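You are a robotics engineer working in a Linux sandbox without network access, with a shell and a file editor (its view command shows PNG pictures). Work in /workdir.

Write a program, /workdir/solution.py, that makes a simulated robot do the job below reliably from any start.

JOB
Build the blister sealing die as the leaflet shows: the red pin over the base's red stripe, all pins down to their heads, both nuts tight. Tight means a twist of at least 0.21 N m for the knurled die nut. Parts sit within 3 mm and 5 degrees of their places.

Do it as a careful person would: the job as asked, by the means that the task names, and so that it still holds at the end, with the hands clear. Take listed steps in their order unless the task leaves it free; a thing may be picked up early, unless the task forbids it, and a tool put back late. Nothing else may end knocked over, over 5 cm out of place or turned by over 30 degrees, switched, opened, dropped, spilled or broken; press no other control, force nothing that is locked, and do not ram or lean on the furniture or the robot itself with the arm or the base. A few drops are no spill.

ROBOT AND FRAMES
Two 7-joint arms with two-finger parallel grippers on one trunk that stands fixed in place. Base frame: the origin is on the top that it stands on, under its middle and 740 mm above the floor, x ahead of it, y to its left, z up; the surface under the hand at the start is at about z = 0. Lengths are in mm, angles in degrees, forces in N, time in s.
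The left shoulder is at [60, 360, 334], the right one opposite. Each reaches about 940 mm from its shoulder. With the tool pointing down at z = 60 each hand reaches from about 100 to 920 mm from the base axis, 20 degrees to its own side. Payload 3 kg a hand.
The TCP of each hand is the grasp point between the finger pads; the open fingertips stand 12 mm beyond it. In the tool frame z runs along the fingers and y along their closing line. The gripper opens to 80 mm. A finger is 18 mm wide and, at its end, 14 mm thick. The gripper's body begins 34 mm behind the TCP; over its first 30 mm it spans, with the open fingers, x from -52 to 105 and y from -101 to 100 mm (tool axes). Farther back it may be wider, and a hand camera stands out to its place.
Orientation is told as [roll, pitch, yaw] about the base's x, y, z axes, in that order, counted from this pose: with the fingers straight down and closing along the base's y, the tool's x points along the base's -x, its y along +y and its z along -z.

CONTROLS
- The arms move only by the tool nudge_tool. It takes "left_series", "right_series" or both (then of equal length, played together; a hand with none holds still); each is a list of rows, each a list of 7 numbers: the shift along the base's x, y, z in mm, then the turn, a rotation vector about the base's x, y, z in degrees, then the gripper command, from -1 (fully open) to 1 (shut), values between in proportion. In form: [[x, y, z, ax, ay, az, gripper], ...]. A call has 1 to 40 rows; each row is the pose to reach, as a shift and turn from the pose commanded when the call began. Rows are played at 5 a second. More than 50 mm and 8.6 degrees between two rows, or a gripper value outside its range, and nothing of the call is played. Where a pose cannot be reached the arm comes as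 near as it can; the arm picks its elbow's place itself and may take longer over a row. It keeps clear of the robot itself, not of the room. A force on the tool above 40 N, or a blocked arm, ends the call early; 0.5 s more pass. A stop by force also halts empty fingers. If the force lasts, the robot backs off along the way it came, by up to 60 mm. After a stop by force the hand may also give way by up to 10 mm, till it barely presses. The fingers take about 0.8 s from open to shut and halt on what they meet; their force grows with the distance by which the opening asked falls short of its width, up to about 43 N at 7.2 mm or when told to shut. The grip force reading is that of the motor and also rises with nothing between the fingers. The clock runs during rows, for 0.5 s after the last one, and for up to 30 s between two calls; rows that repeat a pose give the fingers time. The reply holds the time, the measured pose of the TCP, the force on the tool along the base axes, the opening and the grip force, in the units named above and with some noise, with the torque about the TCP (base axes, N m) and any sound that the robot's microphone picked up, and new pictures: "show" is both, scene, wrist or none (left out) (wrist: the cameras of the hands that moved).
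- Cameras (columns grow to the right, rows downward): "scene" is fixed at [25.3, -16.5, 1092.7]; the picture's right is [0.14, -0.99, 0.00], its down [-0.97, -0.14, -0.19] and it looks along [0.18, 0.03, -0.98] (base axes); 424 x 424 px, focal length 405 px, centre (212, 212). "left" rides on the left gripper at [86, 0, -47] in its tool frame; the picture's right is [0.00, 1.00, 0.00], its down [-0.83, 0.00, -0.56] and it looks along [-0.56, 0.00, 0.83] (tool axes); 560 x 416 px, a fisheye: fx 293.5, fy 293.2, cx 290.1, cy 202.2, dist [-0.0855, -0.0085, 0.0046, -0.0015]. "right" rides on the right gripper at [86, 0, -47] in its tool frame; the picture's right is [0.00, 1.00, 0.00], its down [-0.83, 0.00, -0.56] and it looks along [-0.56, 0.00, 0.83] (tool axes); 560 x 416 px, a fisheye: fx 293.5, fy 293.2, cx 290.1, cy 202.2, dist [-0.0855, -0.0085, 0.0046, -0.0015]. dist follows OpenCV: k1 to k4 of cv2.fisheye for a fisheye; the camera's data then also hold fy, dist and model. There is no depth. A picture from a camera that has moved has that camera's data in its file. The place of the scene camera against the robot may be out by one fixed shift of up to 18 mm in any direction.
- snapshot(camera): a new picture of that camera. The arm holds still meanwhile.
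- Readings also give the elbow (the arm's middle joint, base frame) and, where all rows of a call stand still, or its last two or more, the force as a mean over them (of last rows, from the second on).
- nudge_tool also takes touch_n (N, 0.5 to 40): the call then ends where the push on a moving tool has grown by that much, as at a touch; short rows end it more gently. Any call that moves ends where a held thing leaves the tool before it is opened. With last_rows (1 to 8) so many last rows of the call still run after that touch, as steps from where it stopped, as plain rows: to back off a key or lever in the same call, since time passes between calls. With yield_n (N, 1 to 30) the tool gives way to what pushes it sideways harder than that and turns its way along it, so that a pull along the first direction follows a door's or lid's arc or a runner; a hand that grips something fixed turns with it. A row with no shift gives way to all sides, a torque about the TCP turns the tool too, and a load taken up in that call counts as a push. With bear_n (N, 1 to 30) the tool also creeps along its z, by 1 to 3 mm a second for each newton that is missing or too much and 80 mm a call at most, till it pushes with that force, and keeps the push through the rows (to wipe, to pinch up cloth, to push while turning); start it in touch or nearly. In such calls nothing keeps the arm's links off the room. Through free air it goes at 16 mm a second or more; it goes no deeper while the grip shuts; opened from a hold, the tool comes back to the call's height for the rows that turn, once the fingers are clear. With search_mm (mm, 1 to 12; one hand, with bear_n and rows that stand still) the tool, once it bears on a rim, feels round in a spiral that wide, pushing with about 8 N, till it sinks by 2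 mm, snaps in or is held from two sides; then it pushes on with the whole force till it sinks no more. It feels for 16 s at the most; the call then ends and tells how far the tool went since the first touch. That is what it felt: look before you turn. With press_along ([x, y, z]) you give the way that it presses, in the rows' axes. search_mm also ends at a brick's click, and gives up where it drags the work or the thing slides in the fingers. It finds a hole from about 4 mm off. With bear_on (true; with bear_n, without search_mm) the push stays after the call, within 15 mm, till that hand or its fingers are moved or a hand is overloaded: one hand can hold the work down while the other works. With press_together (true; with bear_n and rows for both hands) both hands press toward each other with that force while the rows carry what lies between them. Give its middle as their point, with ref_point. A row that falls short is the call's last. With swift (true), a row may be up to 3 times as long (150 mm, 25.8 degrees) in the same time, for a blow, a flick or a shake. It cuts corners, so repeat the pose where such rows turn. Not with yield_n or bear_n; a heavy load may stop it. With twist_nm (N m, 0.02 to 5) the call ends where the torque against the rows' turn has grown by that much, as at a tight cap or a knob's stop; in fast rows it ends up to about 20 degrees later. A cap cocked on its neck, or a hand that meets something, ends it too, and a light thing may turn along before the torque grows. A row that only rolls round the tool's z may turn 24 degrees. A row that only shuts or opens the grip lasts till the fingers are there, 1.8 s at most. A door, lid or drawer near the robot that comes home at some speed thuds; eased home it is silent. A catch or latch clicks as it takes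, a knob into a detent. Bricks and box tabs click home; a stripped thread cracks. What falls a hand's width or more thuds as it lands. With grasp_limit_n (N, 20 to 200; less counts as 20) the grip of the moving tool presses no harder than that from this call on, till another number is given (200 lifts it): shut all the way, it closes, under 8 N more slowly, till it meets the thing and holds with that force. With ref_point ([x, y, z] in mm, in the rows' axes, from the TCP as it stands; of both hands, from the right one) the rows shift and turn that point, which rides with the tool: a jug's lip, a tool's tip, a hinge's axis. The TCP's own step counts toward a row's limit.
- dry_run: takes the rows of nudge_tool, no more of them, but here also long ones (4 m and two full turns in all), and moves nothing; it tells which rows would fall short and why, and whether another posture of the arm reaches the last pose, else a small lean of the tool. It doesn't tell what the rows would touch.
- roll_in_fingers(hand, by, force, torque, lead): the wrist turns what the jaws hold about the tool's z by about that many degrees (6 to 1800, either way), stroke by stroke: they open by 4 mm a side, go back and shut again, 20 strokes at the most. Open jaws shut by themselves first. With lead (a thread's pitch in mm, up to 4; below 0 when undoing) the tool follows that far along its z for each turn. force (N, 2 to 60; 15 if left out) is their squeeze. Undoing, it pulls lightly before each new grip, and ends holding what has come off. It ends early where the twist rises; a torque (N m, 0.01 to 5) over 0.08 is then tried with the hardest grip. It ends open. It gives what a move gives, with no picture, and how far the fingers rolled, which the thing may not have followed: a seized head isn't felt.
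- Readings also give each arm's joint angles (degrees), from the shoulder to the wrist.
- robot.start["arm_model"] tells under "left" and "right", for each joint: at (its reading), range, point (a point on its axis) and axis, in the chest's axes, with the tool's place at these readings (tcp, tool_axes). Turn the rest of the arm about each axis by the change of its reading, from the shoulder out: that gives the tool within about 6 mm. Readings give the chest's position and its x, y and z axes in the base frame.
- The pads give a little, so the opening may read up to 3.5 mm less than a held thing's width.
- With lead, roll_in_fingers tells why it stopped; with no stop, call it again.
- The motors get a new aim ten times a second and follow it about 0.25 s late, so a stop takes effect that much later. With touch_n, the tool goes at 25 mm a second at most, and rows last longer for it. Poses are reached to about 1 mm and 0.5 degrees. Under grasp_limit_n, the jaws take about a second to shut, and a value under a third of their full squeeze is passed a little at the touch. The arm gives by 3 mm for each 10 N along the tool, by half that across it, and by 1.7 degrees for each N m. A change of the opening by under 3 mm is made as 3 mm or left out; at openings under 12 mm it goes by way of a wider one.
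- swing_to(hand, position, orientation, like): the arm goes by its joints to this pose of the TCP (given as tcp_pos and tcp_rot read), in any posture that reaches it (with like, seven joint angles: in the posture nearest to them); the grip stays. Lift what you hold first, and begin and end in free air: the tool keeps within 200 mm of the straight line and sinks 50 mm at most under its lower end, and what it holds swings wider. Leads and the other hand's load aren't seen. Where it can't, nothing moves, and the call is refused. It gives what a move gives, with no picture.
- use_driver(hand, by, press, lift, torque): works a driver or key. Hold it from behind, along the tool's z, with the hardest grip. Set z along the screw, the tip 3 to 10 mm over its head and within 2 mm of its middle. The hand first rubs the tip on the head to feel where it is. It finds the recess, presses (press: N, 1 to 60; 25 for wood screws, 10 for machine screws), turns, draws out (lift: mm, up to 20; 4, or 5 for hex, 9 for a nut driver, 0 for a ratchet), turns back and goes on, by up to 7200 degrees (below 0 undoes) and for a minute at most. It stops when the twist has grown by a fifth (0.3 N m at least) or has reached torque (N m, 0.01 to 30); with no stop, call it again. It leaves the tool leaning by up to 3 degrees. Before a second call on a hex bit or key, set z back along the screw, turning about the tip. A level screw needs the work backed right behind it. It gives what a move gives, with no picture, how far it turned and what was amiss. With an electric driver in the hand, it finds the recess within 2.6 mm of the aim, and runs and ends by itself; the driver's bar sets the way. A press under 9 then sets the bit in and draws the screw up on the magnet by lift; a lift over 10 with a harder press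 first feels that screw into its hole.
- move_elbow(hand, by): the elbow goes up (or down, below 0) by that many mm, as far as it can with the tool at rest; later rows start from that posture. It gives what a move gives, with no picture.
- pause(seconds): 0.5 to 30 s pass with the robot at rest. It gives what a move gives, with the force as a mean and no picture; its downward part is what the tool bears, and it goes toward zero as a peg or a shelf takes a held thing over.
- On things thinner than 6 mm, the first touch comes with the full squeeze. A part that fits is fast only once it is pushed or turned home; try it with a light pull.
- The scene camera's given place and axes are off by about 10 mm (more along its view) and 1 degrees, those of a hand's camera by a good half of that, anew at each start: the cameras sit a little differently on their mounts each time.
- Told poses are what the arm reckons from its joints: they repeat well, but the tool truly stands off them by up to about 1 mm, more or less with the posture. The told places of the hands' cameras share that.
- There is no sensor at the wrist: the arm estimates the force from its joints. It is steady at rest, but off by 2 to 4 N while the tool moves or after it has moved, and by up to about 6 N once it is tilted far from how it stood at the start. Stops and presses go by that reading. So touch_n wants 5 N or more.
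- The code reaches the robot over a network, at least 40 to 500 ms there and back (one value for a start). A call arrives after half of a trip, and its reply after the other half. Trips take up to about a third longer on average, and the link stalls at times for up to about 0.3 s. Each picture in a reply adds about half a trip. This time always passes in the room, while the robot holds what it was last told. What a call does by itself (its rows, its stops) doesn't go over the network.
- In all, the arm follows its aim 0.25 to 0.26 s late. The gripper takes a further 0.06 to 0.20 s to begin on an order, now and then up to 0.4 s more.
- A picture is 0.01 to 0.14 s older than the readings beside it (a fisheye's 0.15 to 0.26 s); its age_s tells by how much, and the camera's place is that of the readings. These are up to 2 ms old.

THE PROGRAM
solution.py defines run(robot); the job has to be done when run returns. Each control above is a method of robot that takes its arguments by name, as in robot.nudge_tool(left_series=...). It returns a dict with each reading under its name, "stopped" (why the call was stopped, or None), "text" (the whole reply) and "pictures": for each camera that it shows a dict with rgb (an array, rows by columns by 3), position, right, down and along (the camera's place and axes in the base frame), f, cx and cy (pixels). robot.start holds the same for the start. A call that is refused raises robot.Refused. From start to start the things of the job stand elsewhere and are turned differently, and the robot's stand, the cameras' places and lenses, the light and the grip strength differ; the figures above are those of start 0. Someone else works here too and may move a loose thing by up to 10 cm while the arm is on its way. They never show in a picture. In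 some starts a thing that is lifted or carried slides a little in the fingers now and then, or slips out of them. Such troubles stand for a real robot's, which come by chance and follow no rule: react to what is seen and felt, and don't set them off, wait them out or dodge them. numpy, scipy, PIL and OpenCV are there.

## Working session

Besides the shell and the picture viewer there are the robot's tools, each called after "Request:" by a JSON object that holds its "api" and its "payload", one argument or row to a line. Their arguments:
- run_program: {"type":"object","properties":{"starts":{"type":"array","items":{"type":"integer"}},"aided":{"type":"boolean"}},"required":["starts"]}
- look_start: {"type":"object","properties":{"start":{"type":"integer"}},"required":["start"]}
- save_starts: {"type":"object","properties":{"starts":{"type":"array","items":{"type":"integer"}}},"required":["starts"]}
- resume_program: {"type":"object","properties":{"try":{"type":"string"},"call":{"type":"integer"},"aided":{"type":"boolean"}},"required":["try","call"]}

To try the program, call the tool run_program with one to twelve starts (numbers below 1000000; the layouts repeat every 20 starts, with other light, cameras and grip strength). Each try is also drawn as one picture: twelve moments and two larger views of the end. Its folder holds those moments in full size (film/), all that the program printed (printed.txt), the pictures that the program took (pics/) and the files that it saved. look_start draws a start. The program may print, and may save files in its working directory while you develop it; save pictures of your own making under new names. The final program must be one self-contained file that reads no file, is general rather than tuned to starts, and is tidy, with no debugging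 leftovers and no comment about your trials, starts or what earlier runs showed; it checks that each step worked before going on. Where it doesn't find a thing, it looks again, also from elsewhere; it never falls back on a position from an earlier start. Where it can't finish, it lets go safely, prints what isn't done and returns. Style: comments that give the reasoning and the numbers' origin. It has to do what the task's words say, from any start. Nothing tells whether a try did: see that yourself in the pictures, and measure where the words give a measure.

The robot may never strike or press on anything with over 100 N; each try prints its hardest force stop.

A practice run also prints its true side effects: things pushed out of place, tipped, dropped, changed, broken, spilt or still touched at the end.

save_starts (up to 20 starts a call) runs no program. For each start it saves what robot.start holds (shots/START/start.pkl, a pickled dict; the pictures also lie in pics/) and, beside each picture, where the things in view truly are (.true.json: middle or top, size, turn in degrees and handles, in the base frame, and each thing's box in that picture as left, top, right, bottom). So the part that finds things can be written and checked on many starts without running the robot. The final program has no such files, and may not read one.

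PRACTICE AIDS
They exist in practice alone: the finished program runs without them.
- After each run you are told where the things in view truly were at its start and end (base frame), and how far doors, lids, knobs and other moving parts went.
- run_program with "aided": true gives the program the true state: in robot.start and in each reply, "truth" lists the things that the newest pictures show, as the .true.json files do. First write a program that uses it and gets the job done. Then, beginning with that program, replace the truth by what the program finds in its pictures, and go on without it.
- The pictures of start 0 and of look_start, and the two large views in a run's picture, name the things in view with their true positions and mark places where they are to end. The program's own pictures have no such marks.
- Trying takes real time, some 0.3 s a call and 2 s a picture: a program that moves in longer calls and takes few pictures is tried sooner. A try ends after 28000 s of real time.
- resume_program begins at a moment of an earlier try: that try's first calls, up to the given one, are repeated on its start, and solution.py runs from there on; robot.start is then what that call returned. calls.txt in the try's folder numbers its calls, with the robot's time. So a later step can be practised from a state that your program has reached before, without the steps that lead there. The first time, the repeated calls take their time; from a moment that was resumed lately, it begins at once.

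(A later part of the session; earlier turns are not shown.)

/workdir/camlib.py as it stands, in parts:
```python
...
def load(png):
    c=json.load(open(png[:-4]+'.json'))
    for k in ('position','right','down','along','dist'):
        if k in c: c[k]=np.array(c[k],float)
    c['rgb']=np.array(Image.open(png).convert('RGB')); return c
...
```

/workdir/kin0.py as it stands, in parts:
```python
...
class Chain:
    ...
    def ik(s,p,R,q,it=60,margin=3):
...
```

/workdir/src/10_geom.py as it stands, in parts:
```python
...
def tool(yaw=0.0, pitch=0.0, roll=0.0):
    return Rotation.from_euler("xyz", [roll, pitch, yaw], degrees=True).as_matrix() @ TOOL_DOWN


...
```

View /workdir/start0/pics/000_scene.png

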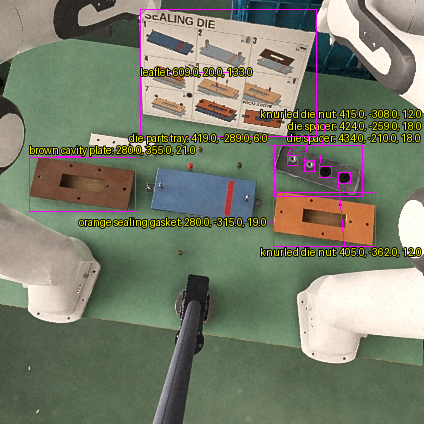

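```bash
cd /workdir && ls runs runs/009_start0 && cat runs/009_start0/log.txt | cut -c1-220 | head -90; python - <<'E'
import json,glob
for s in range(20):
    T={}
    for f in glob.glob(f'shots/{s}/**/*.true.json',recursive=True):
        d=json.load(open(f))
        d=d if isinstance(d,list) else d.get('things',d)
        for t in d: T[(t['name'],round(t['centre'][0]),round(t['centre'][1]))]=t
    print(s,' | '.join(f"{k[0][:9]} {k[1]},{k[2]}"+(f" t{t['tilt']:.0f}" if t.get('tilt',0)>3 else '')+(f" y{t['yaw']:.0f}" if 'tray' in k[0] or 'leaf' in k[0] else '') for k,t in sorted(T.items())))
E
```

```text
runs:
002_start1
003_start0
004_start0
005_start0
006_start0
007_start0
007_start2
008_start1
008_start10
008_start12
008_start13
008_start4
008_start7
009_start0
010_start0
011_start0
012_start0

runs/009_start0:
calls.txt
data.pkl
film
film.png
log.txt
pics
printed.txt
solution.py
left [ 3.87  2.12  1.94 -0.16 -0.1   0.53] [299.2   20.5   12.67] 0.972338642078793
right [-0.2  -0.44 -3.16 -0.78 -0.03 -0.21] [299.86  20.61  11.7 ] 0.960735171261487
[66.6] down right [ 434.3 -210.3   30.7] [-0.2, 0.0, 79.9] F [ 0.5  2.5 -0.3] T [-0.19, 0.05, 0.25] w 39.9 q7 -56.1  
[67.8] shut right [ 434.2 -210.4   30.5] [-0.2, 0.0, 79.9] F [ 0.2  2.1 -0.1] T [-0.15, 0.03, 0.24] w 20.5 q7 -56.1  
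[71.5] lift right [ 433.9 -210.5  150.4] [-0.2, 0.0, 79.9] F [ 0.1  1.2 -1.6] T [-0.18, 0.04, 0.09] w 20.5 q7 -58.2  
[76.3] above right [300.4 138.6  95.8] [0.0, 0.0, 30.0] F [ 1.1  1.4 -0.9] T [-0.12, 0.29, 0.28] w 20.5 q7 43.7  
[79.3] enter right [300.1 138.2  83.7] [0.0, 0.1, 30.0] F [ 1.5  1.2 -1.1] T [-0.08, 0.2, 0.29] w 20.5 q7 44.3  
[82.8] seat right [299.9 138.3  38.2] [0.0, 0.1, 30.0] F [-0.5  0.1  0.5] T [-0.08, -0.14, 0.2] w 20.5 q7 46.5 STOP stopped in row 13 (right hand): the force on the tool changed by as much as was asked; the commanded pos
   truth [([300.0, 139.0, 26.0], -150.0, 0), ([424.0, -259.0, 18.0], -101.0, 0)]
[93.0] down right [ 424.2 -258.6   30.2] [0.2, -0.2, 79.9] F [1.3 1.  0.4] T [-0.16, 0.24, 0.27] w 39.5 q7 -65.8  
[94.2] shut right [ 424.2 -258.6   30.2] [0.2, -0.2, 79.9] F [1.3 1.  0.6] T [-0.15, 0.27, 0.26] w 20.5 q7 -65.8  
[97.7] lift right [ 423.8 -258.7  150.4] [0.2, -0.2, 79.9] F [ 0.7  0.5 -1.5] T [0.0, 0.14, 0.06] w 20.5 q7 -65.0  
[102.1] above right [302.3 -97.2  95.4] [0.2, -0.1, 30.2] F [0.7 1.1 0.7] T [-0.13, 0.2, 0.28] w 20.5 q7 17.2  
[104.9] enter right [301.8 -97.8  90.3] [0.1, 0.0, 30.1] F [-0.5  1.6  1.5] T [-0.04, 0.15, 0.27] w 20.5 q7 19.2 STOP stopped in row 5 (right hand): the force on the tool changed by as much as was asked; the commanded po
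[117.8] search right [300.  -97.9  38.3] [-0.2, -0.4, 30.0] F [ 1.   1.8 -0.4] T [-0.25, 0.11, 0.17] w 20.5 q7 38.1 STOP stopped in row 3 (right hand): it sank and bears again, or is held from two sides; the commanded po
right joints allow a turn about the tool's z of: [150.0, -280.0] | the right tool went since the first touch: [-1.2, -0.3, -0.1] | stopped in row 3 (right hand): it sank and bears again, or is held from two sides; the co
[118.8] seat right [299.9 -97.8  38.2] [-0.2, -0.4, 30.0] F [1.4 1.7 0.8] T [-0.27, 0.18, 0.12] w 20.5 q7 38.1 STOP stopped in row 1 (right hand): the force on the tool changed by as much as was asked; the commanded pose
   truth [([300.0, 139.0, 26.0], -150.0, 0), ([299.0, -98.0, 26.0], -150.0, 0)]
[129.5] down right [317.5 354.6  25.8] [0.3, 0.1, 89.9] F [ 1.3  0.8 -0.3] T [-0.13, 0.26, 0.33] w 51.7 q7 -7.0  
[130.7] shut right [317.5 354.5  25.8] [0.3, 0.0, 89.9] F [0.9 0.6 0.1] T [0.07, 0.1, 0.35] w 36.9 q7 -7.1  
[134.2] lift right [317.3 354.5 149.3] [0.1, 0.2, 89.9] F [ 0.5  1.2 -4.6] T [-0.15, -0.1, 0.15] w 36.9 q7 -7.8  
[138.6] above right [336.8  20.2  80. ] [0.0, 0.1, 89.9] F [ 0.8  1.3 -3.4] T [-0.25, -0.17, 0.2] w 36.9 q7 -16.6  
[141.5] enter right [337.5  20.2  70.1] [0.1, 0.1, 89.9] F [-0.3  1.9 -3.6] T [-0.31, -0.22, 0.28] w 36.9 q7 -15.2  
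[143.7] seat right [337.6  20.3  50. ] [0.3, 0.0, 89.9] F [1.1 0.7 2.3] T [-0.39, 0.01, 0.19] w 36.9 q7 -12.8  
   truth [([300.0, 20.0, 45.0], -90.0, 0)]
[163.8] down left [ 317.5 -314.7   26.1] [0.0, -10.2, -90.0] F [-0.1 -0.3 -0.6] T [0.01, -0.16, 0.18] w 52.1 q7 -7.6  
[165.5] shut left [ 317.5 -314.6   26.2] [0.0, -10.3, -90.0] F [-0.4 -0.1 -0.5] T [0.01, -0.21, 0.15] w 36.5 q7 -7.6  
[169.1] lift left [ 317.8 -314.7  149.6] [0.1, -10.2, -90.0] F [ 0.9  0.  -2.7] T [-0.01, -0.1, 0.1] w 36.5 q7 -9.7  
[173.8] above left [336.5  20.4  81.1] [0.1, -10.2, -90.0] F [ 1.  -0.4 -1.6] T [0.05, -0.14, 0.14] w 36.5 q7 -39.2  
[176.6] enter left [336.8  21.   71.6] [0.1, -10.2, -90.1] F [ 1.2  0.  -1.1] T [-0.01, -0.08, 0.12] w 36.5 q7 -38.0  
[178.4] seat left [337.4  21.2  62.2] [0.1, -10.2, -90.0] F [-0.1  1.3  1.2] T [-0.23, -0.12, -0.02] w 36.5 q7 -37.1 STOP stopped in row 5 (left hand): the force on the tool changed by as much as was asked; the commanded
   truth [([300.0, 20.0, 53.0], -90.0, 0)]
[188.8] down left [425.4  48.3  29.5] [-0.2, -0.1, -60.0] F [ 1.2 -0.2  0.3] T [-0.01, -0.05, 0.17] w 35.3 q7 6.8  
[190.1] shut left [425.4  48.3  29.4] [-0.2, -0.1, -60.0] F [ 1.5 -0.4  0.3] T [-0.01, -0.03, 0.17] w 11.4 q7 6.8  
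[193.5] lift left [425.1  48.6 149.8] [-0.3, -0.1, -60.0] F [ 0.8  0.1 -0.6] T [0.03, -0.15, 0.09] w 11.4 q7 -11.2  
[196.9] above left [342.3  59.7  89.9] [-0.2, -0.1, -60.1] F [ 0.9  0.2 -0.1] T [-0.01, 0.05, 0.22] w 11.4 q7 2.9  
[200.0] enter left [342.5  60.3  78.7] [-0.2, -0.1, -60.0] F [ 1.2  0.  -1.1] T [-0.06, -0.06, 0.17] w 11.4 q7 6.2  
[202.0] seat left [343.   60.3  67.1] [-0.3, -0.1, -60.0] F [1.2 0.8 5.1] T [0.01, -0.03, 0.14] w 11.4 q7 9.1  
   truth [([343.0, 61.0, 55.0], -117.0, 0), ([394.0, -66.0, 18.0], -75.0, 0), ([130.0, 59.0, 18.0], 78.0, 0), ([373.0, 69.0, 18.0], 126.0, 0)]
[211.6] down left [394.4 -67.1  31.2] [-0.4, -0.1, -60.0] F [3.8 0.6 4. ] T [-0.03, 0.1, 0.35] w 35.0 q7 19.3  
[212.8] shut left [393.  -66.   29.9] [-0.4, -0.1, -60.0] F [1.2 0.3 1.6] T [0.06, -0.03, 0.29] w 11.4 q7 19.5  
[216.2] lift left [392.9 -66.5 150.4] [-0.4, -0.1, -60.0] F [1.7 0.9 0.1] T [-0.05, 0.08, 0.12] w 11.4 q7 8.9  
[219.5] above left [342.6 -20.5  88.8] [-0.4, -0.1, -60.0] F [ 1.1 -0.2  0.1] T [0.0, -0.07, 0.09] w 11.4 q7 15.5  
[222.6] enter left [343.4 -20.   79. ] [-0.4, -0.1, -60.0] F [ 1.2  0.6 -0.2] T [-0.1, -0.08, 0.05] w 11.4 q7 16.9  
[224.6] seat left [343.6 -20.1  67.1] [-0.4, -0.1, -60.0] F [0.7 1.8 3.5] T [-0.05, 0.01, 0.2] w 11.4 q7 19.3  
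   truth [([343.0, 60.0, 55.0], -114.0, 0), ([343.0, -20.0, 55.0], -58.0, 0), ([130.0, 59.0, 18.0], 78.0, 0), ([373.0, 69.0, 18.0], 126.0, 0)]
[235.2] down left [129.   58.7  29.9] [-0.1, 0.1, -60.1] F [ 0.2 -0.5  0.9] T [0.11, -0.16, 0.17] w 35.3 q7 67.3  
[236.4] shut left [129.   58.7  30.1] [-0.2, 0.1, -60.1] F [ 0.4 -0.5  1. ] T [0.11, -0.13, 0.17] w 11.0 q7 67.2  
[240.9] lift left [129.1  58.7 150.3] [-0.3, 0.1, -60.1] F [ 0.7 -0.8  1.1] T [0.04, -0.08, -0.03] w 11.4 q7 6.3  
[244.3] above left [256.6  19.9  89.8] [-0.3, 0.0, -60.2] F [-0.1 -0.4  0.6] T [0.06, -0.18, 0.15] w 11.4 q7 2.2  
[247.4] enter left [256.6  20.2  78.7] [-0.3, 0.0, -60.1] F [-0.2 -0.1  0.1] T [0.02, -0.14, 0.29] w 11.4 q7 3.7  
[249.4] seat left [256.   19.9  67.4] [-0.1, 0.0, -60.1] F [0.4 1.4 5.1] T [0.01, -0.2, 0.19] w 11.4 q7 5.7  
   truth [([344.0, 61.0, 55.0], -114.0, 0), ([344.0, -19.0, 55.0], -58.0, 0), ([256.0, 20.0, 55.0], 81.0, 0), ([373.0, 69.0, 18.0], 126.0, 0)]
[257.2] down left [376.9  68.8  79.6] [-1.0, -0.2, -60.2] F [ 2.3 -0.1  2.7] T [0.0, 0.04, 0.07] w 35.3 q7 -17.1 STOP stopped in row 2 (left hand): the force on the tool changed by as much as was asked; the commanded pos
[258.4] shut left [375.6  68.6  79.9] [-0.9, -0.2, -60.2] F [ 1.2 -0.4 -0.2] T [0.08, -0.05, 0.07] w 0.0 q7 -16.8  
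[262.1] lift left [371.9  69.5 150.4] [0.3, -0.2, -60.2] F [-0.1  1.2 -0.8] T [-0.08, -0.21, 0.01] w 0.0 q7 -17.0  
[265.9] above left [301.3 -50.7  90.1] [0.3, 0.0, -60.0] F [ 0.3  0.9 -0.4] T [-0.18, -0.18, 0.08] w 0.0 q7 6.7  
[269.0] enter left [300.7 -50.4  79.1] [0.3, 0.0, -60.0] F [-0.4 -0.1  0.8] T [0.06, -0.19, 0.21] w 0.0 q7 7.6  
[271.0] seat left [301.5 -50.3  67.3] [0.3, 0.0, -60.0] F [2.  2.2 3.3] T [-0.13, 0.03, 0.24] w 0.0 q7 8.4  
   truth [([343.0, 60.0, 55.0], -115.0, 0), ([343.0, -20.0, 55.0], -43.0, 0), ([255.0, 20.0, 55.0], 74.0, 0), ([373.0, 69.0, 18.0], 126.0, 0)]
[286.9] down right [ 414.8 -308.5   24.3] [0.1, 0.1, 80.0] F [1.2 0.8 0.4] T [-0.11, -0.1, 0.16] w 47.9 q7 -64.7 STOP stopped in row 9 (right hand): the force on the tool changed by as much as was asked; the commanded po
[288.1] shut right [ 414.2 -308.7   24. ] [0.1, 0.1, 80.0] F [ 0.2  0.5 -0.6] T [-0.04, -0.09, 0.17] w 28.5 q7 -64.7  
[291.6] lift right [ 413.9 -307.9  149.9] [0.1, 0.1, 80.0] F [ 0.2  0.7 -0.4] T [-0.07, -0.1, 0.13] w 28.5 q7 -74.4  
[296.8] above right [299.1 138.6  84.4] [0.3, -0.2, 30.3] F [-0.3  0.5 -0.7] T [-0.05, -0.06, 0.18] w 28.5 q7 52.5  
[299.2] enter right [299.7 137.5  83.3] [0.3, -0.1, 30.3] F [ 0.2 -4.7  0.7] T [0.05, 0.04, 0.18] w 28.5 q7 52.4 STOP stopped in row 3 (right hand): the force on the tool changed by as much as was asked; the commanded po
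[364.4] roll right [300.  137.5  80.6] [0.3, -0.6, -70.4] F [-0.6  0.5 -0.2] T [-0.09, 0.03, 0.19] w 44.8 q7 119.2  
fingers rolled: 1000.0 | strokes: 7
   truth [([300.0, 138.0, 67.0], -70.0, 0), ([405.0, -362.0, 12.0], -101.0, 0)]
[429.3] roll right [300.4 137.2  77.7] [-0.3, -0.4, -71.2] F [ 1.4  1.3 -0.3] T [0.0, 0.19, 0.1] w 44.8 q7 118.9  
fingers rolled: 900.0 | strokes: 6
   truth [([300.0, 138.0, 64.0], 109.0, 0), ([405.0, -362.0, 12.0], -101.0, 0)]
[476.5] roll right [300.  137.5  77.2] [0.2, 0.2, 91.3] F [ 1.3  0.2 -1. ] T [0.05, 0.09, 0.29] w 44.5 q7 -19.7 STOP the twist at the wrist rose to the torque asked for
fingers rolled: 234.0 | strokes: 5 | stopped: the twist at the wrist rose to the torque asked for
   truth [([300.0, 138.0, 63.0], -144.0, 0), ([405.0, -362.0, 12.0], -101.0, 0)]
[552.1] roll right [300.4 137.8  77.1] [-0.2, -0.1, -176.7] F [-0.2  0.1  0.3] T [0.08, -0.08, 0.14] w 44.5 q7 -95.2  
fingers rolled: 509.0 | strokes: 9
   truth [([300.0, 138.0, 63.0], -146.0, 0), ([405.0, -362.0, 12.0], -101.0, 0)]
   truth [([300.0, 138.0, 63.0], -146.0, 0), ([405.0, -362.0, 12.0], -101.0, 0)]
[564.5] down right [ 405.7 -362.1   24.3] [0.0, -0.2, 80.1] F [1.7 1.2 1.4] T [-0.06, 0.12, 0.13] w 48.3 q7 -60.6 STOP stopped in row 9 (right hand): the force on the tool changed by as much as was asked; the commanded p
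[565.7] shut right [ 405.7 -362.1   24.3] [0.0, -0.2, 80.1] F [1.7 1.2 0. ] T [-0.06, 0.14, 0.16] w 28.5 q7 -60.6  
[569.2] lift right [ 404.3 -362.   149.8] [0.2, 0.3, 80.1] F [ 0.4 -0.3 -1.1] T [0.06, 0.01, 0.05] w 28.5 q7 -90.4  
[574.0] above right [300.2 -97.9  84. ] [0.2, -0.3, 30.2] F [ 1.1  1.2 -0.4] T [-0.17, 0.13, 0.22] w 28.5 q7 -6.6  
[576.3] enter right [300.1 -98.1  83. ] [0.1, -0.3, 30.3] F [ 0.3  0.4 -0.1] T [-0.14, 0.1, 0.22] w 28.5 q7 -7.2 STOP stopped in row 3 (right hand): the force on the tool changed by as much as was asked; the commanded po
[582.1] search right [303.1 -96.5  73. ] [0.1, 0.4, 29.3] F [1.3 1.3 0.7] T [-0.07, 0.08, 0.18] w 28.9 q7 -11.5 STOP stopped in row 3 (right hand): it sank and bears again, or is held from two sides; the commanded pose i
right joints allow a turn about the tool's z of: [150.0, -220.0] | the right tool went since the first touch: [2.9, 1.6, -9.7] | stopped in row 3 (right hand): it sank and bears again, or is held from two sides; the comm
[647.4] roll right [300.1 -97.7  69.6] [0.2, 0.7, -101.9] F [ 0.3  0.9 -0.4] T [0.02, -0.09, 0.14] w 44.8 q7 96.9  
fingers rolled: 1030.0 | strokes: 7
   truth [([300.0, 138.0, 63.0], -146.0, 0), ([300.0, -98.0, 67.0], -102.0, 0)]
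[713.9] roll right [299.7 -98.7  67.6] [0.3, 0.6, -101.8] F [ 0.   0.9 -0.8] T [0.02, 0.01, 0.11] w 44.8 q7 96.2  
fingers rolled: 900.0 | strokes: 6
0 brass gui 394,-66 | brass gui 426,49 | brown cav 280,355 | die parts 419,-289 y-101 | die space 424,-259 | die space 434,-210 | knurled d 405,-362 | knurled d 415,-308 | leaflet 609,20 y-91 | orange se 280,-315 | red stop  373,69
1 brass gui 202,96 | brass gui 312,81 | brass gui 419,45 | brown cav 230,255 | die parts 370,-293 y-91 | die space 370,-263 | die space 371,-213 | knurled d 369,-368 | knurled d 370,-313 | leaflet 550,-53 y-90 | orange se 230,-415 | red stop  424,233
2 brass gui 351,-56 | brass gui 402,192 | brass gui 413,264 t90 | brown cav 230,305 | die parts 364,-239 y-93 | die space 365,-209 | die space 368,-159 | knurled d 360,-314 | knurled d 363,-259 | leaflet 534,-47 y-92 | orange se 230,-365
3 brass gui 351,166 | brass gui 559,323 | brown cav 280,355 | die parts 419,-261 y-83 | die space 410,-181 | die space 416,-231 | knurled d 422,-281 | knurled d 428,-335 | leaflet 600,-27 y-89 | orange se 280,-315 | red stop  381,351
4 brass gui 375,75 | brass gui 407,2 | brown cav 280,355 | die parts 406,-291 y-89 | die space 405,-211 | die space 406,-261 | knurled d 407,-311 | knurled d 408,-366 | leaflet 572,106 y-78 | orange se 280,-315 | red stop  162,232
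5 brass gui 353,19 | brass gui 395,-5 | brown cav 230,305 | die parts 361,-181 y-99 | die space 366,-151 | die space 374,-102 | knurled d 349,-255 | knurled d 358,-200 | leaflet 565,-140 y-90 | orange se 230,-365
6 brass gui 400,-50 | brass gui 560,143 | brown cav 280,255 | die parts 434,-245 y-87 | die space 430,-165 | die space 432,-215 | knurled d 434,-265 | knurled d 437,-320 | leaflet 611,-104 y-92 | orange se 280,-415 | red stop  363,64
7 brass gui 361,64 | brass gui 430,352 | brass gui 470,275 | brown cav 280,255 | die parts 423,-240 y-100 | die space 428,-210 | die space 436,-161 | knurled d 411,-314 | knurled d 420,-259 | leaflet 602,-78 y-89 | orange se 280,-415 | red stop  449,-44
8 brass gui 422,217 | brass gui 424,264 | brass gui 499,146 | brown cav 230,205 | die parts 377,-352 y-83 | die space 367,-272 | die space 373,-322 | knurled d 380,-372 | knurled d 387,-426 | leaflet 561,-150 y-89 | orange se 230,-465 | red stop  106,-177
9 brass gui 342,92 | brass gui 372,329 | brass gui 460,-88 | brown cav 280,255 | die parts 415,-266 y-95 | die space 418,-237 | die space 422,-187 | knurled d 409,-341 | knurled d 414,-286 | leaflet 608,-107 y-91 | orange se 280,-415 | red stop  388,27
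10 brass gui 356,-141 | brass gui 423,-36 | brown cav 230,205 | die parts 365,-394 y-100 | die space 371,-364 | die space 380,-315 | knurled d 352,-468 | knurled d 362,-413 | leaflet 544,-133 y-90 | orange se 230,-465
11 brass gui 237,44 | brass gui 582,127 | brown cav 280,205 | die parts 399,-400 y-86 | die space 394,-320 | die space 397,-370 | knurled d 400,-420 | knurled d 404,-475 | leaflet 598,-133 y-88 | orange se 280,-465 | red stop  408,-177
12 brass gui 313,-58 t37 | brass gui 406,-24 | brass gui 502,119 | brown cav 230,205 | die parts 379,-300 y-93 | die space 380,-270 | die space 383,-220 | knurled d 375,-374 | knurled d 378,-319 | leaflet 565,-182 y-91 | orange se 230,-465 | red stop  464,144
13 brass gui 161,-44 | brass gui 392,-206 | brass gui 409,89 | brown cav 230,205 | die parts 357,-415 y-94 | die space 359,-385 | die space 363,-336 | knurled d 351,-490 | knurled d 355,-435 | leaflet 530,-152 y-87 | orange se 230,-465 | red stop  314,73
14 brass gui 478,-96 | brass gui 492,200 | brown cav 280,205 | die parts 427,-414 y-87 | die space 422,-334 | die space 425,-384 | knurled d 428,-434 | knurled d 431,-489 | leaflet 604,-173 y-91 | orange se 280,-465 | red stop  425,-67
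15 brass gui 298,26 | brass gui 453,145 | brown cav 230,205 | die parts 386,-426 y-90 | die space 386,-396 | die space 386,-346 | knurled d 386,-501 | knurled d 386,-446 | leaflet 566,-93 y-90 | orange se 230,-465 | red stop  420,51
16 brass gui 240,114 | brass gui 393,-3 | brass gui 449,172 | brown cav 280,305 | die parts 417,-285 y-100 | die space 422,-255 | die space 431,-206 | knurled d 405,-359 | knurled d 414,-305 | leaflet 599,-30 y-90 | orange se 280,-365 | red stop  378,361
17 brass gui 235,94 | brass gui 363,232 | brass gui 404,-44 | brown cav 280,355 | die parts 425,-239 y-79 | die space 410,-160 | die space 419,-210 | knurled d 429,-259 | knurled d 439,-313 | leaflet 606,4 y-89 | orange se 280,-315
18 brass gui 369,23 | brass gui 383,59 | brass gui 436,-152 | brown cav 280,205 | die parts 417,-399 y-87 | die space 413,-319 | die space 416,-369 | knurled d 418,-419 | knurled d 420,-474 | leaflet 604,-87 y-94 | orange se 280,-465 | red stop  377,-124
19 brass gui 235,-196 | brass gui 372,237 | brown cav 280,255 | die parts 400,-343 y-86 | die space 394,-263 | die space 398,-313 | knurled d 402,-363 | knurled d 406,-417 | leaflet 550,37 y-86 | orange se 280,-415 | red stop  388,-47
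```

```bash
cd /workdir && ls v | head -50; ls runs/009_start0/film runs/009_start0/pics | head -40; cat runs/009_start0/printed.txt | tail -20; cat runs/012_start0/log.txt | cut -c1-200 | head -50; cat kin0.py
```

```text
a.png
b.png
c.png
scenes0.png
scenes12.png
scenes16.png
scenes4.png
scenes8.png
runs/009_start0/film:
00_0s.png
01_24s.png
02_49s.png
03_75s.png
04_101s.png
05_142s.png
06_169s.png
07_212s.png
08_265s.png
09_429s.png
10_647s.png
11_835s.png

runs/009_start0/pics:
000_left.json
000_left.png
000_right.json
000_right.png
000_scene.json
000_scene.png
007_left.json
007_left.png
009_right.json
009_right.png
013_left.json
013_left.png
016_left.json
016_left.png
020_left.json
020_left.png
023_left.json
023_left.png
027_left.json
027_left.png
030_left.json
030_left.png
038_right.json
038_right.png
041_right.json
[(63.0, -146.0)]
[587.3] shut right [299.6 138.7  72.3] [0.0, 0.2, 109.7] F [ 4.7  3.7 -0.1] T [-0.11, 0.24, 0.24] w 29.3 q7 -69.3  
2 yaw 111.6 Tz 0.1 w 29.3  
2 yaw 113.6 Tz 0.35 w 29.3 [(63.0, -146.0)] 
2 yaw 115.5 Tz 0.27 w 28.9  
2 yaw 117.8 Tz 0.37 w 28.9 [(63.0, -146.0)] 
2 yaw 119.8 Tz 0.35 w 28.9  
2 yaw 121.9 Tz 0.23 w 28.5 [(63.0, -146.0)] 
2 yaw 123.5 Tz 0.15 w 28.5  
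2 yaw 125.3 Tz 0.05 w 28.5 [(63.0, -145.0)] 
15 yaw 140.5 Tz 0.32 w 28.5 [(63.0, -130.0)] 
-8 yaw 132.9 Tz 0.28 w 28.5 [(63.0, -137.0)] 
-8 yaw 125.1 Tz 0.37 w 28.5 [(63.0, -144.0)] 
-1.5 yaw 123.7 Tz 0.47 w 28.5  
-1.5 yaw 122.1 Tz 0.6 w 28.5 [(63.0, -146.0)] 
-1.5 yaw 120.8 Tz 0.5 w 28.5  
-1.5 yaw 119.2 Tz 0.62 w 28.5 [(63.0, -148.0)] 
-1.5 yaw 117.8 Tz 0.63 w 28.5  
-1.5 yaw 116.3 Tz 0.63 w 28.5 [(63.0, -150.0)] 
-1.5 yaw 114.8 Tz 0.31 w 28.9  
-1.5 yaw 113.2 Tz 0.21 w 28.9 [(63.0, -151.0)] 
-1.5 yaw 111.7 Tz 0.25 w 28.9  
-1.5 yaw 110.2 Tz 0.24 w 28.9 [(63.0, -151.0)] 
-1.5 yaw 108.6 Tz 0.25 w 29.3  
-1.5 yaw 107.1 Tz 0.42 w 29.3 [(63.0, -152.0)] 
-1.5 yaw 105.7 Tz 0.32 w 29.3  
-1.5 yaw 104.3 Tz 0.4 w 29.3 [(63.0, -152.0)] 
-1.5 yaw 102.4 Tz 0.28 w 29.3  
-1.5 yaw 101.0 Tz 0.35 w 29.3 [(63.0, -152.0)] 
-1.5 yaw 99.4 Tz 0.28 w 29.3  
-1.5 yaw 97.8 Tz 0.24 w 29.3 [(63.0, -152.0)] 
-1.5 yaw 96.4 Tz 0.1 w 28.9  
-1.5 yaw 94.6 Tz 0.12 w 28.9 [(63.0, -152.0)] 
-1.5 yaw 93.3 Tz 0.22 w 28.9  
-1.5 yaw 91.6 Tz -0.08 w 28.5 [(63.0, -152.0)] 
[675.8] open right [299.2 138.2  72.2] [0.1, 0.4, 91.7] F [ 1.1  0.8 -0.4] T [-0.12, -0.03, 0.14] w 41.4 q7 -56.2  
[(63.0, -152.0)]
def rodr(ax,ang):
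    K=np.array([[0,-ax[2],ax[1]],[ax[2],0,-ax[0]],[-ax[1],ax[0],0]])
    return np.eye(3)+np.sin(ang)[:,None,None]*K+(1-np.cos(ang))[:,None,None]*(K@K)
class Chain:
    def __init__(s,m,chest):
        s.at=np.array(m['at']); s.lim=np.array(m['range']); s.pt=np.array(m['point'])+chest
        s.ax=np.array(m['axis']); s.ax/=np.linalg.norm(s.ax,axis=1)[:,None]
        s.tcp=np.array(m['tcp'])+chest; s.R=Rot.from_matrix(np.array(m['tool_axes']).T).as_matrix()
    def fk(s,q):
        q=np.atleast_2d(q); n=len(q)
        R=np.tile(np.eye(3),(n,1,1)); t=np.zeros((n,3)); pts=[]; axs=[]
        for i in range(7):
            p=R@s.pt[i]+t; pts.append(p); axs.append(R@s.ax[i])
            R=R@rodr(s.ax[i],np.radians(q[:,i]-s.at[i])); t=p-R@s.pt[i]
        return R@s.tcp+t,R@s.R,np.stack(pts,1),np.stack(axs,1)
    def ik(s,p,R,q,it=60,margin=3):
        q=np.array(np.atleast_2d(q),float); lo,hi=s.lim[:,0]+margin,s.lim[:,1]-margin
        for _ in range(it):
            pp,RR,pts,axs=s.fk(q)
            e=np.c_[p-pp,300*Rot.from_matrix(R@RR.transpose(0,2,1)).as_rotvec()]
            J=np.concatenate([np.cross(axs,pp[:,None]-pts),300*axs],2)
            for k in range(2):
                dq=np.degrees(J@np.linalg.solve(J.transpose(0,2,1)@J+200*np.eye(6),e[...,None]))[...,0]
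                J[((q<=lo)&(dq<0))|((q>=hi)&(dq>0))]=0
            dq*=np.minimum(1,20/np.maximum(1e-9,np.abs(dq).max(1)))[:,None]
            q=np.clip(q+dq,lo,hi)
        return q,np.linalg.norm(e,axis=1)
    def sols(s,p,R,n=150):
        rng=np.random.default_rng(0)
        q=rng.uniform([-100,-60,-70,60,-150,-20,-200],[100,70,70,170,150,120,110],(n,7))
        q,e=s.ik(np.array(p,float),R,q); return q[e<0.5]
```

View /workdir/runs/009_start0/film.png

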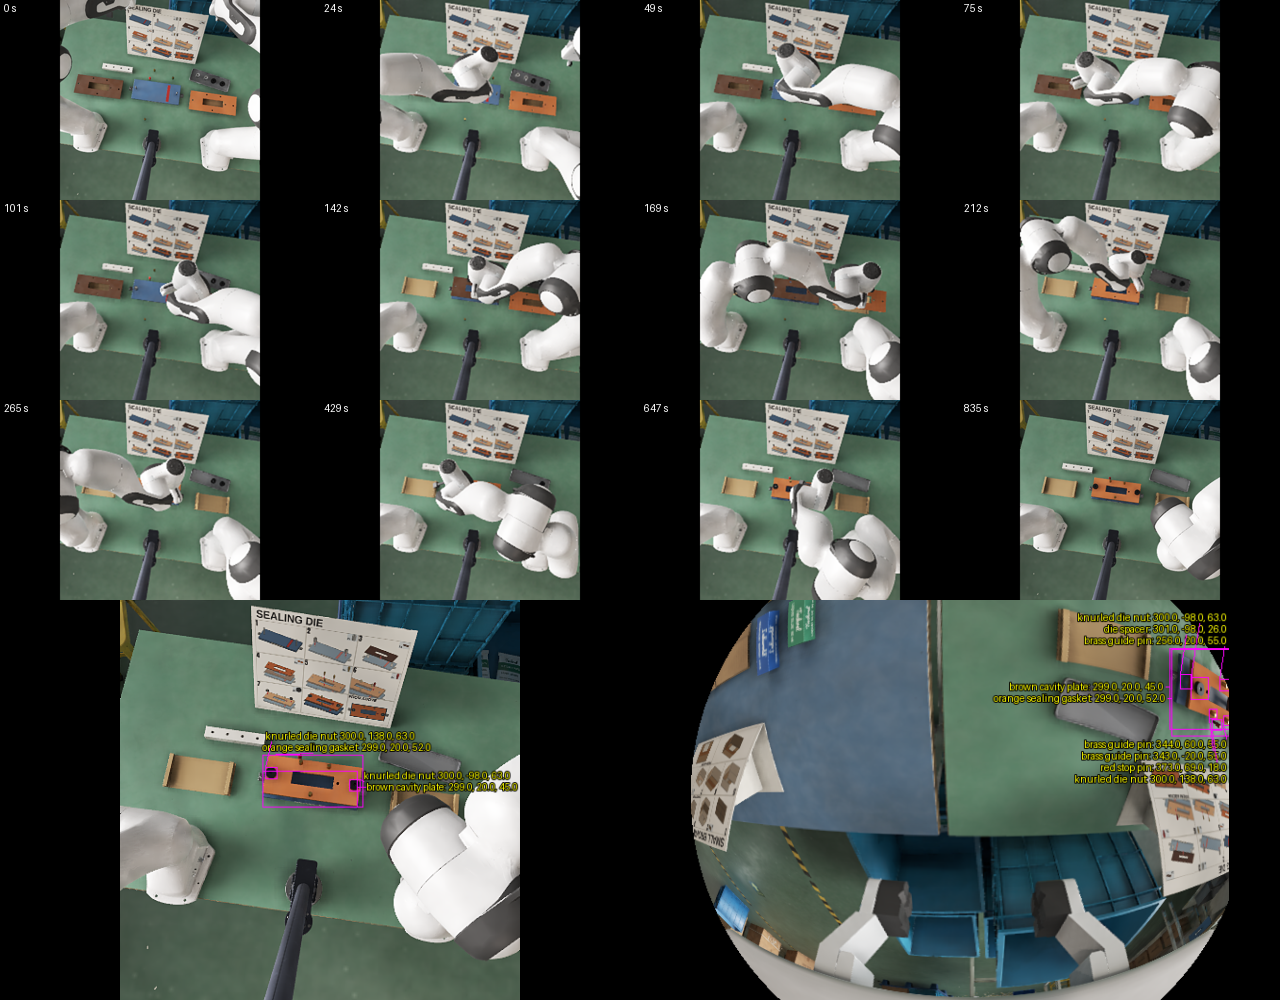

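```bash
cd /workdir && cat > t7.py <<'E'
from dev import *
Rot=Rotation
exec(open('kin0.py').read())
S=pickle.load(open('shots/0/start.pkl','rb'))
m=S['arm_model']['right']; print(np.array(m['range']).T); print(np.array(m['point'])+S['chest position'])
C=Chain(m,np.array(S['chest position']))
sh=np.array([60,-360,334.])
def ok(p,R):
    q0=np.array([[5,0,0,120,0,60,-45],[30,-20,-20,140,20,40,-45],[-30,-20,20,140,-20,40,-45],[0,40,0,60,0,80,-45]],float)
    q,e=C.ik(np.array(p,float),R,q0,it=80,margin=4); return (e<0.5).any()
for z in (30,70,100,130,200,300,400):
    rs=[r for r in list(range(220,340,5))+list(range(700,860,5)) if ok([60+r,-360,z],tool(45))]
    print(z,min(rs),max(rs))
E
python t7.py; grep -h "dry" -r runs/*/calls.txt | head -3; ls runs/00[3-6]*; sed -n 1,40p runs/005_start0/printed.txt | cut -c1-300
```

```text
[[-164.  -99. -164.    6. -164.  -33. -209.]
 [ 164.   99.  164.  174.  164.  179.  119.]]
[[  60.1 -360.   334. ]
 [  60.1 -360.   334. ]
 [  68.1 -359.3  649.9]
 [ 149.5 -345.7  647.8]
 [ 519.9 -283.6  532.9]
 [ 519.9 -283.6  532.9]
 [ 606.6 -269.   425.8]]
30 220 800
70 220 805
100 280 805
130 280 805
200 270 800
300 220 785
400 220 750
6 11.7 s dry_run
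7 11.8 s dry_run
8 11.8 s dry_run
runs/003_start0:
calls.txt
film
film.png
pics
printed.txt
solution.py

runs/004_start0:
calls.txt
film
film.png
pics
printed.txt
solution.py

runs/005_start0:
calls.txt
film
film.png
pics
printed.txt
solution.py

runs/006_start0:
calls.txt
film
film.png
pics
printed.txt
solution.py
left [632.7 267.2 400. ] -> [632.0, 267.5, 400.6] [0.0, 0.0, -0.1] None [0.6, 0.4, -0.8] 80.2 1.2
right [ 606.3 -269.1  400. ] -> [605.9, -269.2, 400.0] [0.0, 0.0, 0.0] None [0.6, 1.7, -1.8] 80.2 2.2
left [350. 400. 380.] -> [350.0, 399.7, 380.1] [0.0, 0.0, -0.1] None [0.4, 0.3, -0.1] 80.2 5.0
right [ 350. -400.  380.] -> [351.0, -399.7, 380.9] [0.0, 0.0, 0.0] None [0.8, 0.1, -0.3] 80.2 7.7
swing right [267, -465, 110] [-103.   18.   89.  160.  136.  -27.  -63.] -> [-102.6, 19.7, 89.4, 160.1, 133.3, -27.6, -59.8] [268.0, -464.4, 109.7] [0.0, 0.0, -90.1] None 4.1
  dry [[267, -465, 28], [267, -465, 100], [267, -130, 100], [267, -130, 55]] every row is in reach
right [ 267. -400.  110.] -> [267.1, -400.3, 109.6] [0.0, 0.0, -90.2] None [0.0, 1.1, 0.3] 80.2 13.7
[-94.4, 15.2, 96.4, 162.8, 140.3, -24.1, -50.5] [136.1, -440.1, 640.9]
right [ 267. -300.  110.] -> [266.6, -299.8, 110.1] [0.0, -0.2, -90.1] None [0.1, -1.3, -1.6] 80.2 14.9
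[-63.5, 10.5, 89.8, 160.1, 151.1, -22.5, -36.6] [160.1, -374.9, 644.9]
right [ 267. -200.  110.] -> [266.5, -200.3, 110.3] [-0.1, -0.1, -90.2] None [0.9, 1.5, 0.1] 80.2 16.1
[-22.8, 15.7, 70.4, 152.5, 145.3, -26.5, -11.0] [193.0, -332.1, 630.8]
right [ 267. -130.  110.] -> [266.9, -129.6, 110.2] [-0.1, -0.1, -90.2] None [0.3, 1.4, 0.1] 80.2 17.1
[-4.0, 22.5, 62.4, 144.0, 139.8, -31.7, 2.4] [220.9, -298.3, 610.9]
swing right [317, -465, 110] [ 98.  49. -95. 171.  77.  51.  19.] -> [7.3, 20.7, 47.7, 144.3, 117.5, -18.2, 8.9] [338.8, -103.2, 83.5] [10.1, 7.0, -77.4] stopped (right hand): the force on the tool passed its limit at 40 N (the readings are from after the stop); the commanded pose is now the measure
  dry [[317, -465, 28], [317, -465, 100], [317, -130, 100], [317, -130, 55]] every row is in reach
swing right [267, -415, 110] [-93.   8.  86. 159. 159. -21. -77.] -> [-94.2, 8.0, 86.9, 159.5, 158.0, -21.4, -76.8] [266.9, -415.2, 110.0] [0.1, 0.1, -90.0] None 3.8
  dry [[267, -415, 28], [267, -415, 100], [267, -80, 100], [267, -80, 55]] every row is in reach
REFUSED [317, -415, 110] [107.49516435  80.55081965 -87.74446863 171.          90.00609123
  80.89779298  26.7277492 ] it found no way there; nothing moved
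swing right [267, -365, 110] [-86.   7.  91. 160. 161. -21. -67.] -> [-87.2, 8.0, 94.1, 160.9, 157.3, -21.0, -61.7] [266.9, -364.5, 109.8] [0.2, 0.0, -90.0] None 1.4
  dry [[267, -365, 28], [267, -365, 100], [267, -30, 100], [267, -30, 55]] right hand would fall short: row 2 (row 2: the arm can't take that pose from this posture; short by 53.0 mm and 0.0 degrees; another posture of the arm reaches the last pose)
swing right [317, -315, 110] [-58.  22.  81. 155. 132. -30. -24.] -> [-58.5, 22.7, 81.0, 154.9, 131.8, -30.3, -24.1] [317.7, -314.6, 110.1] [-0.1, 0.2, -90.1] None 1.8
  dry [[317, -315, 28], [317, -315, 100], [317, 20, 100], [317, 20, 55]] right hand would fall short: row 3, 4 (row 3: joint 5, 6 at its end (1 is at the shoulder); short by 73.0 mm and 1.0 degrees; another posture of the arm reaches the last pose)
swing right [267, -465, 110] [  48.   16.  -87.  159. -139.  -26.   13.] -> [48.1, 17.6, -87.7, 159.3, -137.3, -26.4, 11.0] [267.0, -465.2, 109.9] [0.1, 0.0, 89.9] None 7.2
  dry [[267, -465, 28], [267, -465, 100], [267, -130, 100], [267, -130, 55]] every row is in reach
right [ 267. -400.  110.] -> [267.1, -400.6, 109.9] [0.1, 0.1, 89.9] None [1.0, 1.4, -1.1] 80.2 34.4
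[72.5, 19.0, -98.0, 164.1, -133.5, -26.1, 20.8] [165.0, -296.9, 636.9]
right [ 267. -300.  110.] -> [266.7, -299.7, 110.1] [0.1, 0.1, 89.8] None [0.2, 1.2, 0.0] 80.2 35.6
[98.3, 20.5, -96.7, 163.8, -131.2, -27.4, 45.9] [126.0, -247.0, 633.0]
right [ 267. -200.  110.] -> [266.8, -199.6, 109.4] [0.1, 0.1, 89.9] None [1.3, 1.2, 0.9] 80.2 37.0
[106.0, 23.6, -81.3, 155.3, -129.8, -31.0, 69.8] [99.9, -205.2, 618.9]
right [ 267. -130.  110.] -> [267.4, -129.6, 110.0] [0.1, 0.1, 89.9] None [0.5, 1.6, -0.4] 80.2 38.0
[103.1, 24.7, -66.2, 144.7, -135.6, -33.0, 89.7] [97.0, -185.1, 607.0]
swing right [317, -465, 110] [  40.   21.  -73.  151. -136.  -30.   17.] -> [39.7, 21.6, -73.7, 151.0, -135.5, -30.4, 16.9] [317.0, -465.5, 110.5] [0.1, -0.1, 90.0] None 2.6
  dry [[317, -465, 28], [317, -465, 100], [317, -130, 100], [317, -130, 55]] every row is in reach
swing right [267, -415, 110] [  65.    9.  -89.  160. -154.  -22.   42.] -> [67.3, 10.5, -92.1, 160.6, -151.1, -22.0, 38.3] [266.6, -415.0, 110.3] [-0.3, 0.2, 89.8] None 1.6
  dry [[267, -415, 28], [267, -415, 100], [267, -80, 100], [267, -80, 55]] right hand would fall short: row 2 (row 2: the arm can't take that pose from this posture; short by 56.0 mm and 0.0 degrees; another posture of the arm reaches the last pose)
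swing right [317, -415, 110] [  55.   22.  -80.  155. -133.  -30.   23.] -> [55.1, 22.6, -79.6, 154.4, -132.2, -30.6, 22.8] [317.5, -414.6, 110.1] [0.3, -0.1, 89.9] None 1.4
  dry [[317, -415, 28], [317, -415, 100], [317, -80, 100], [317, -80, 55]] every row is in reach
```

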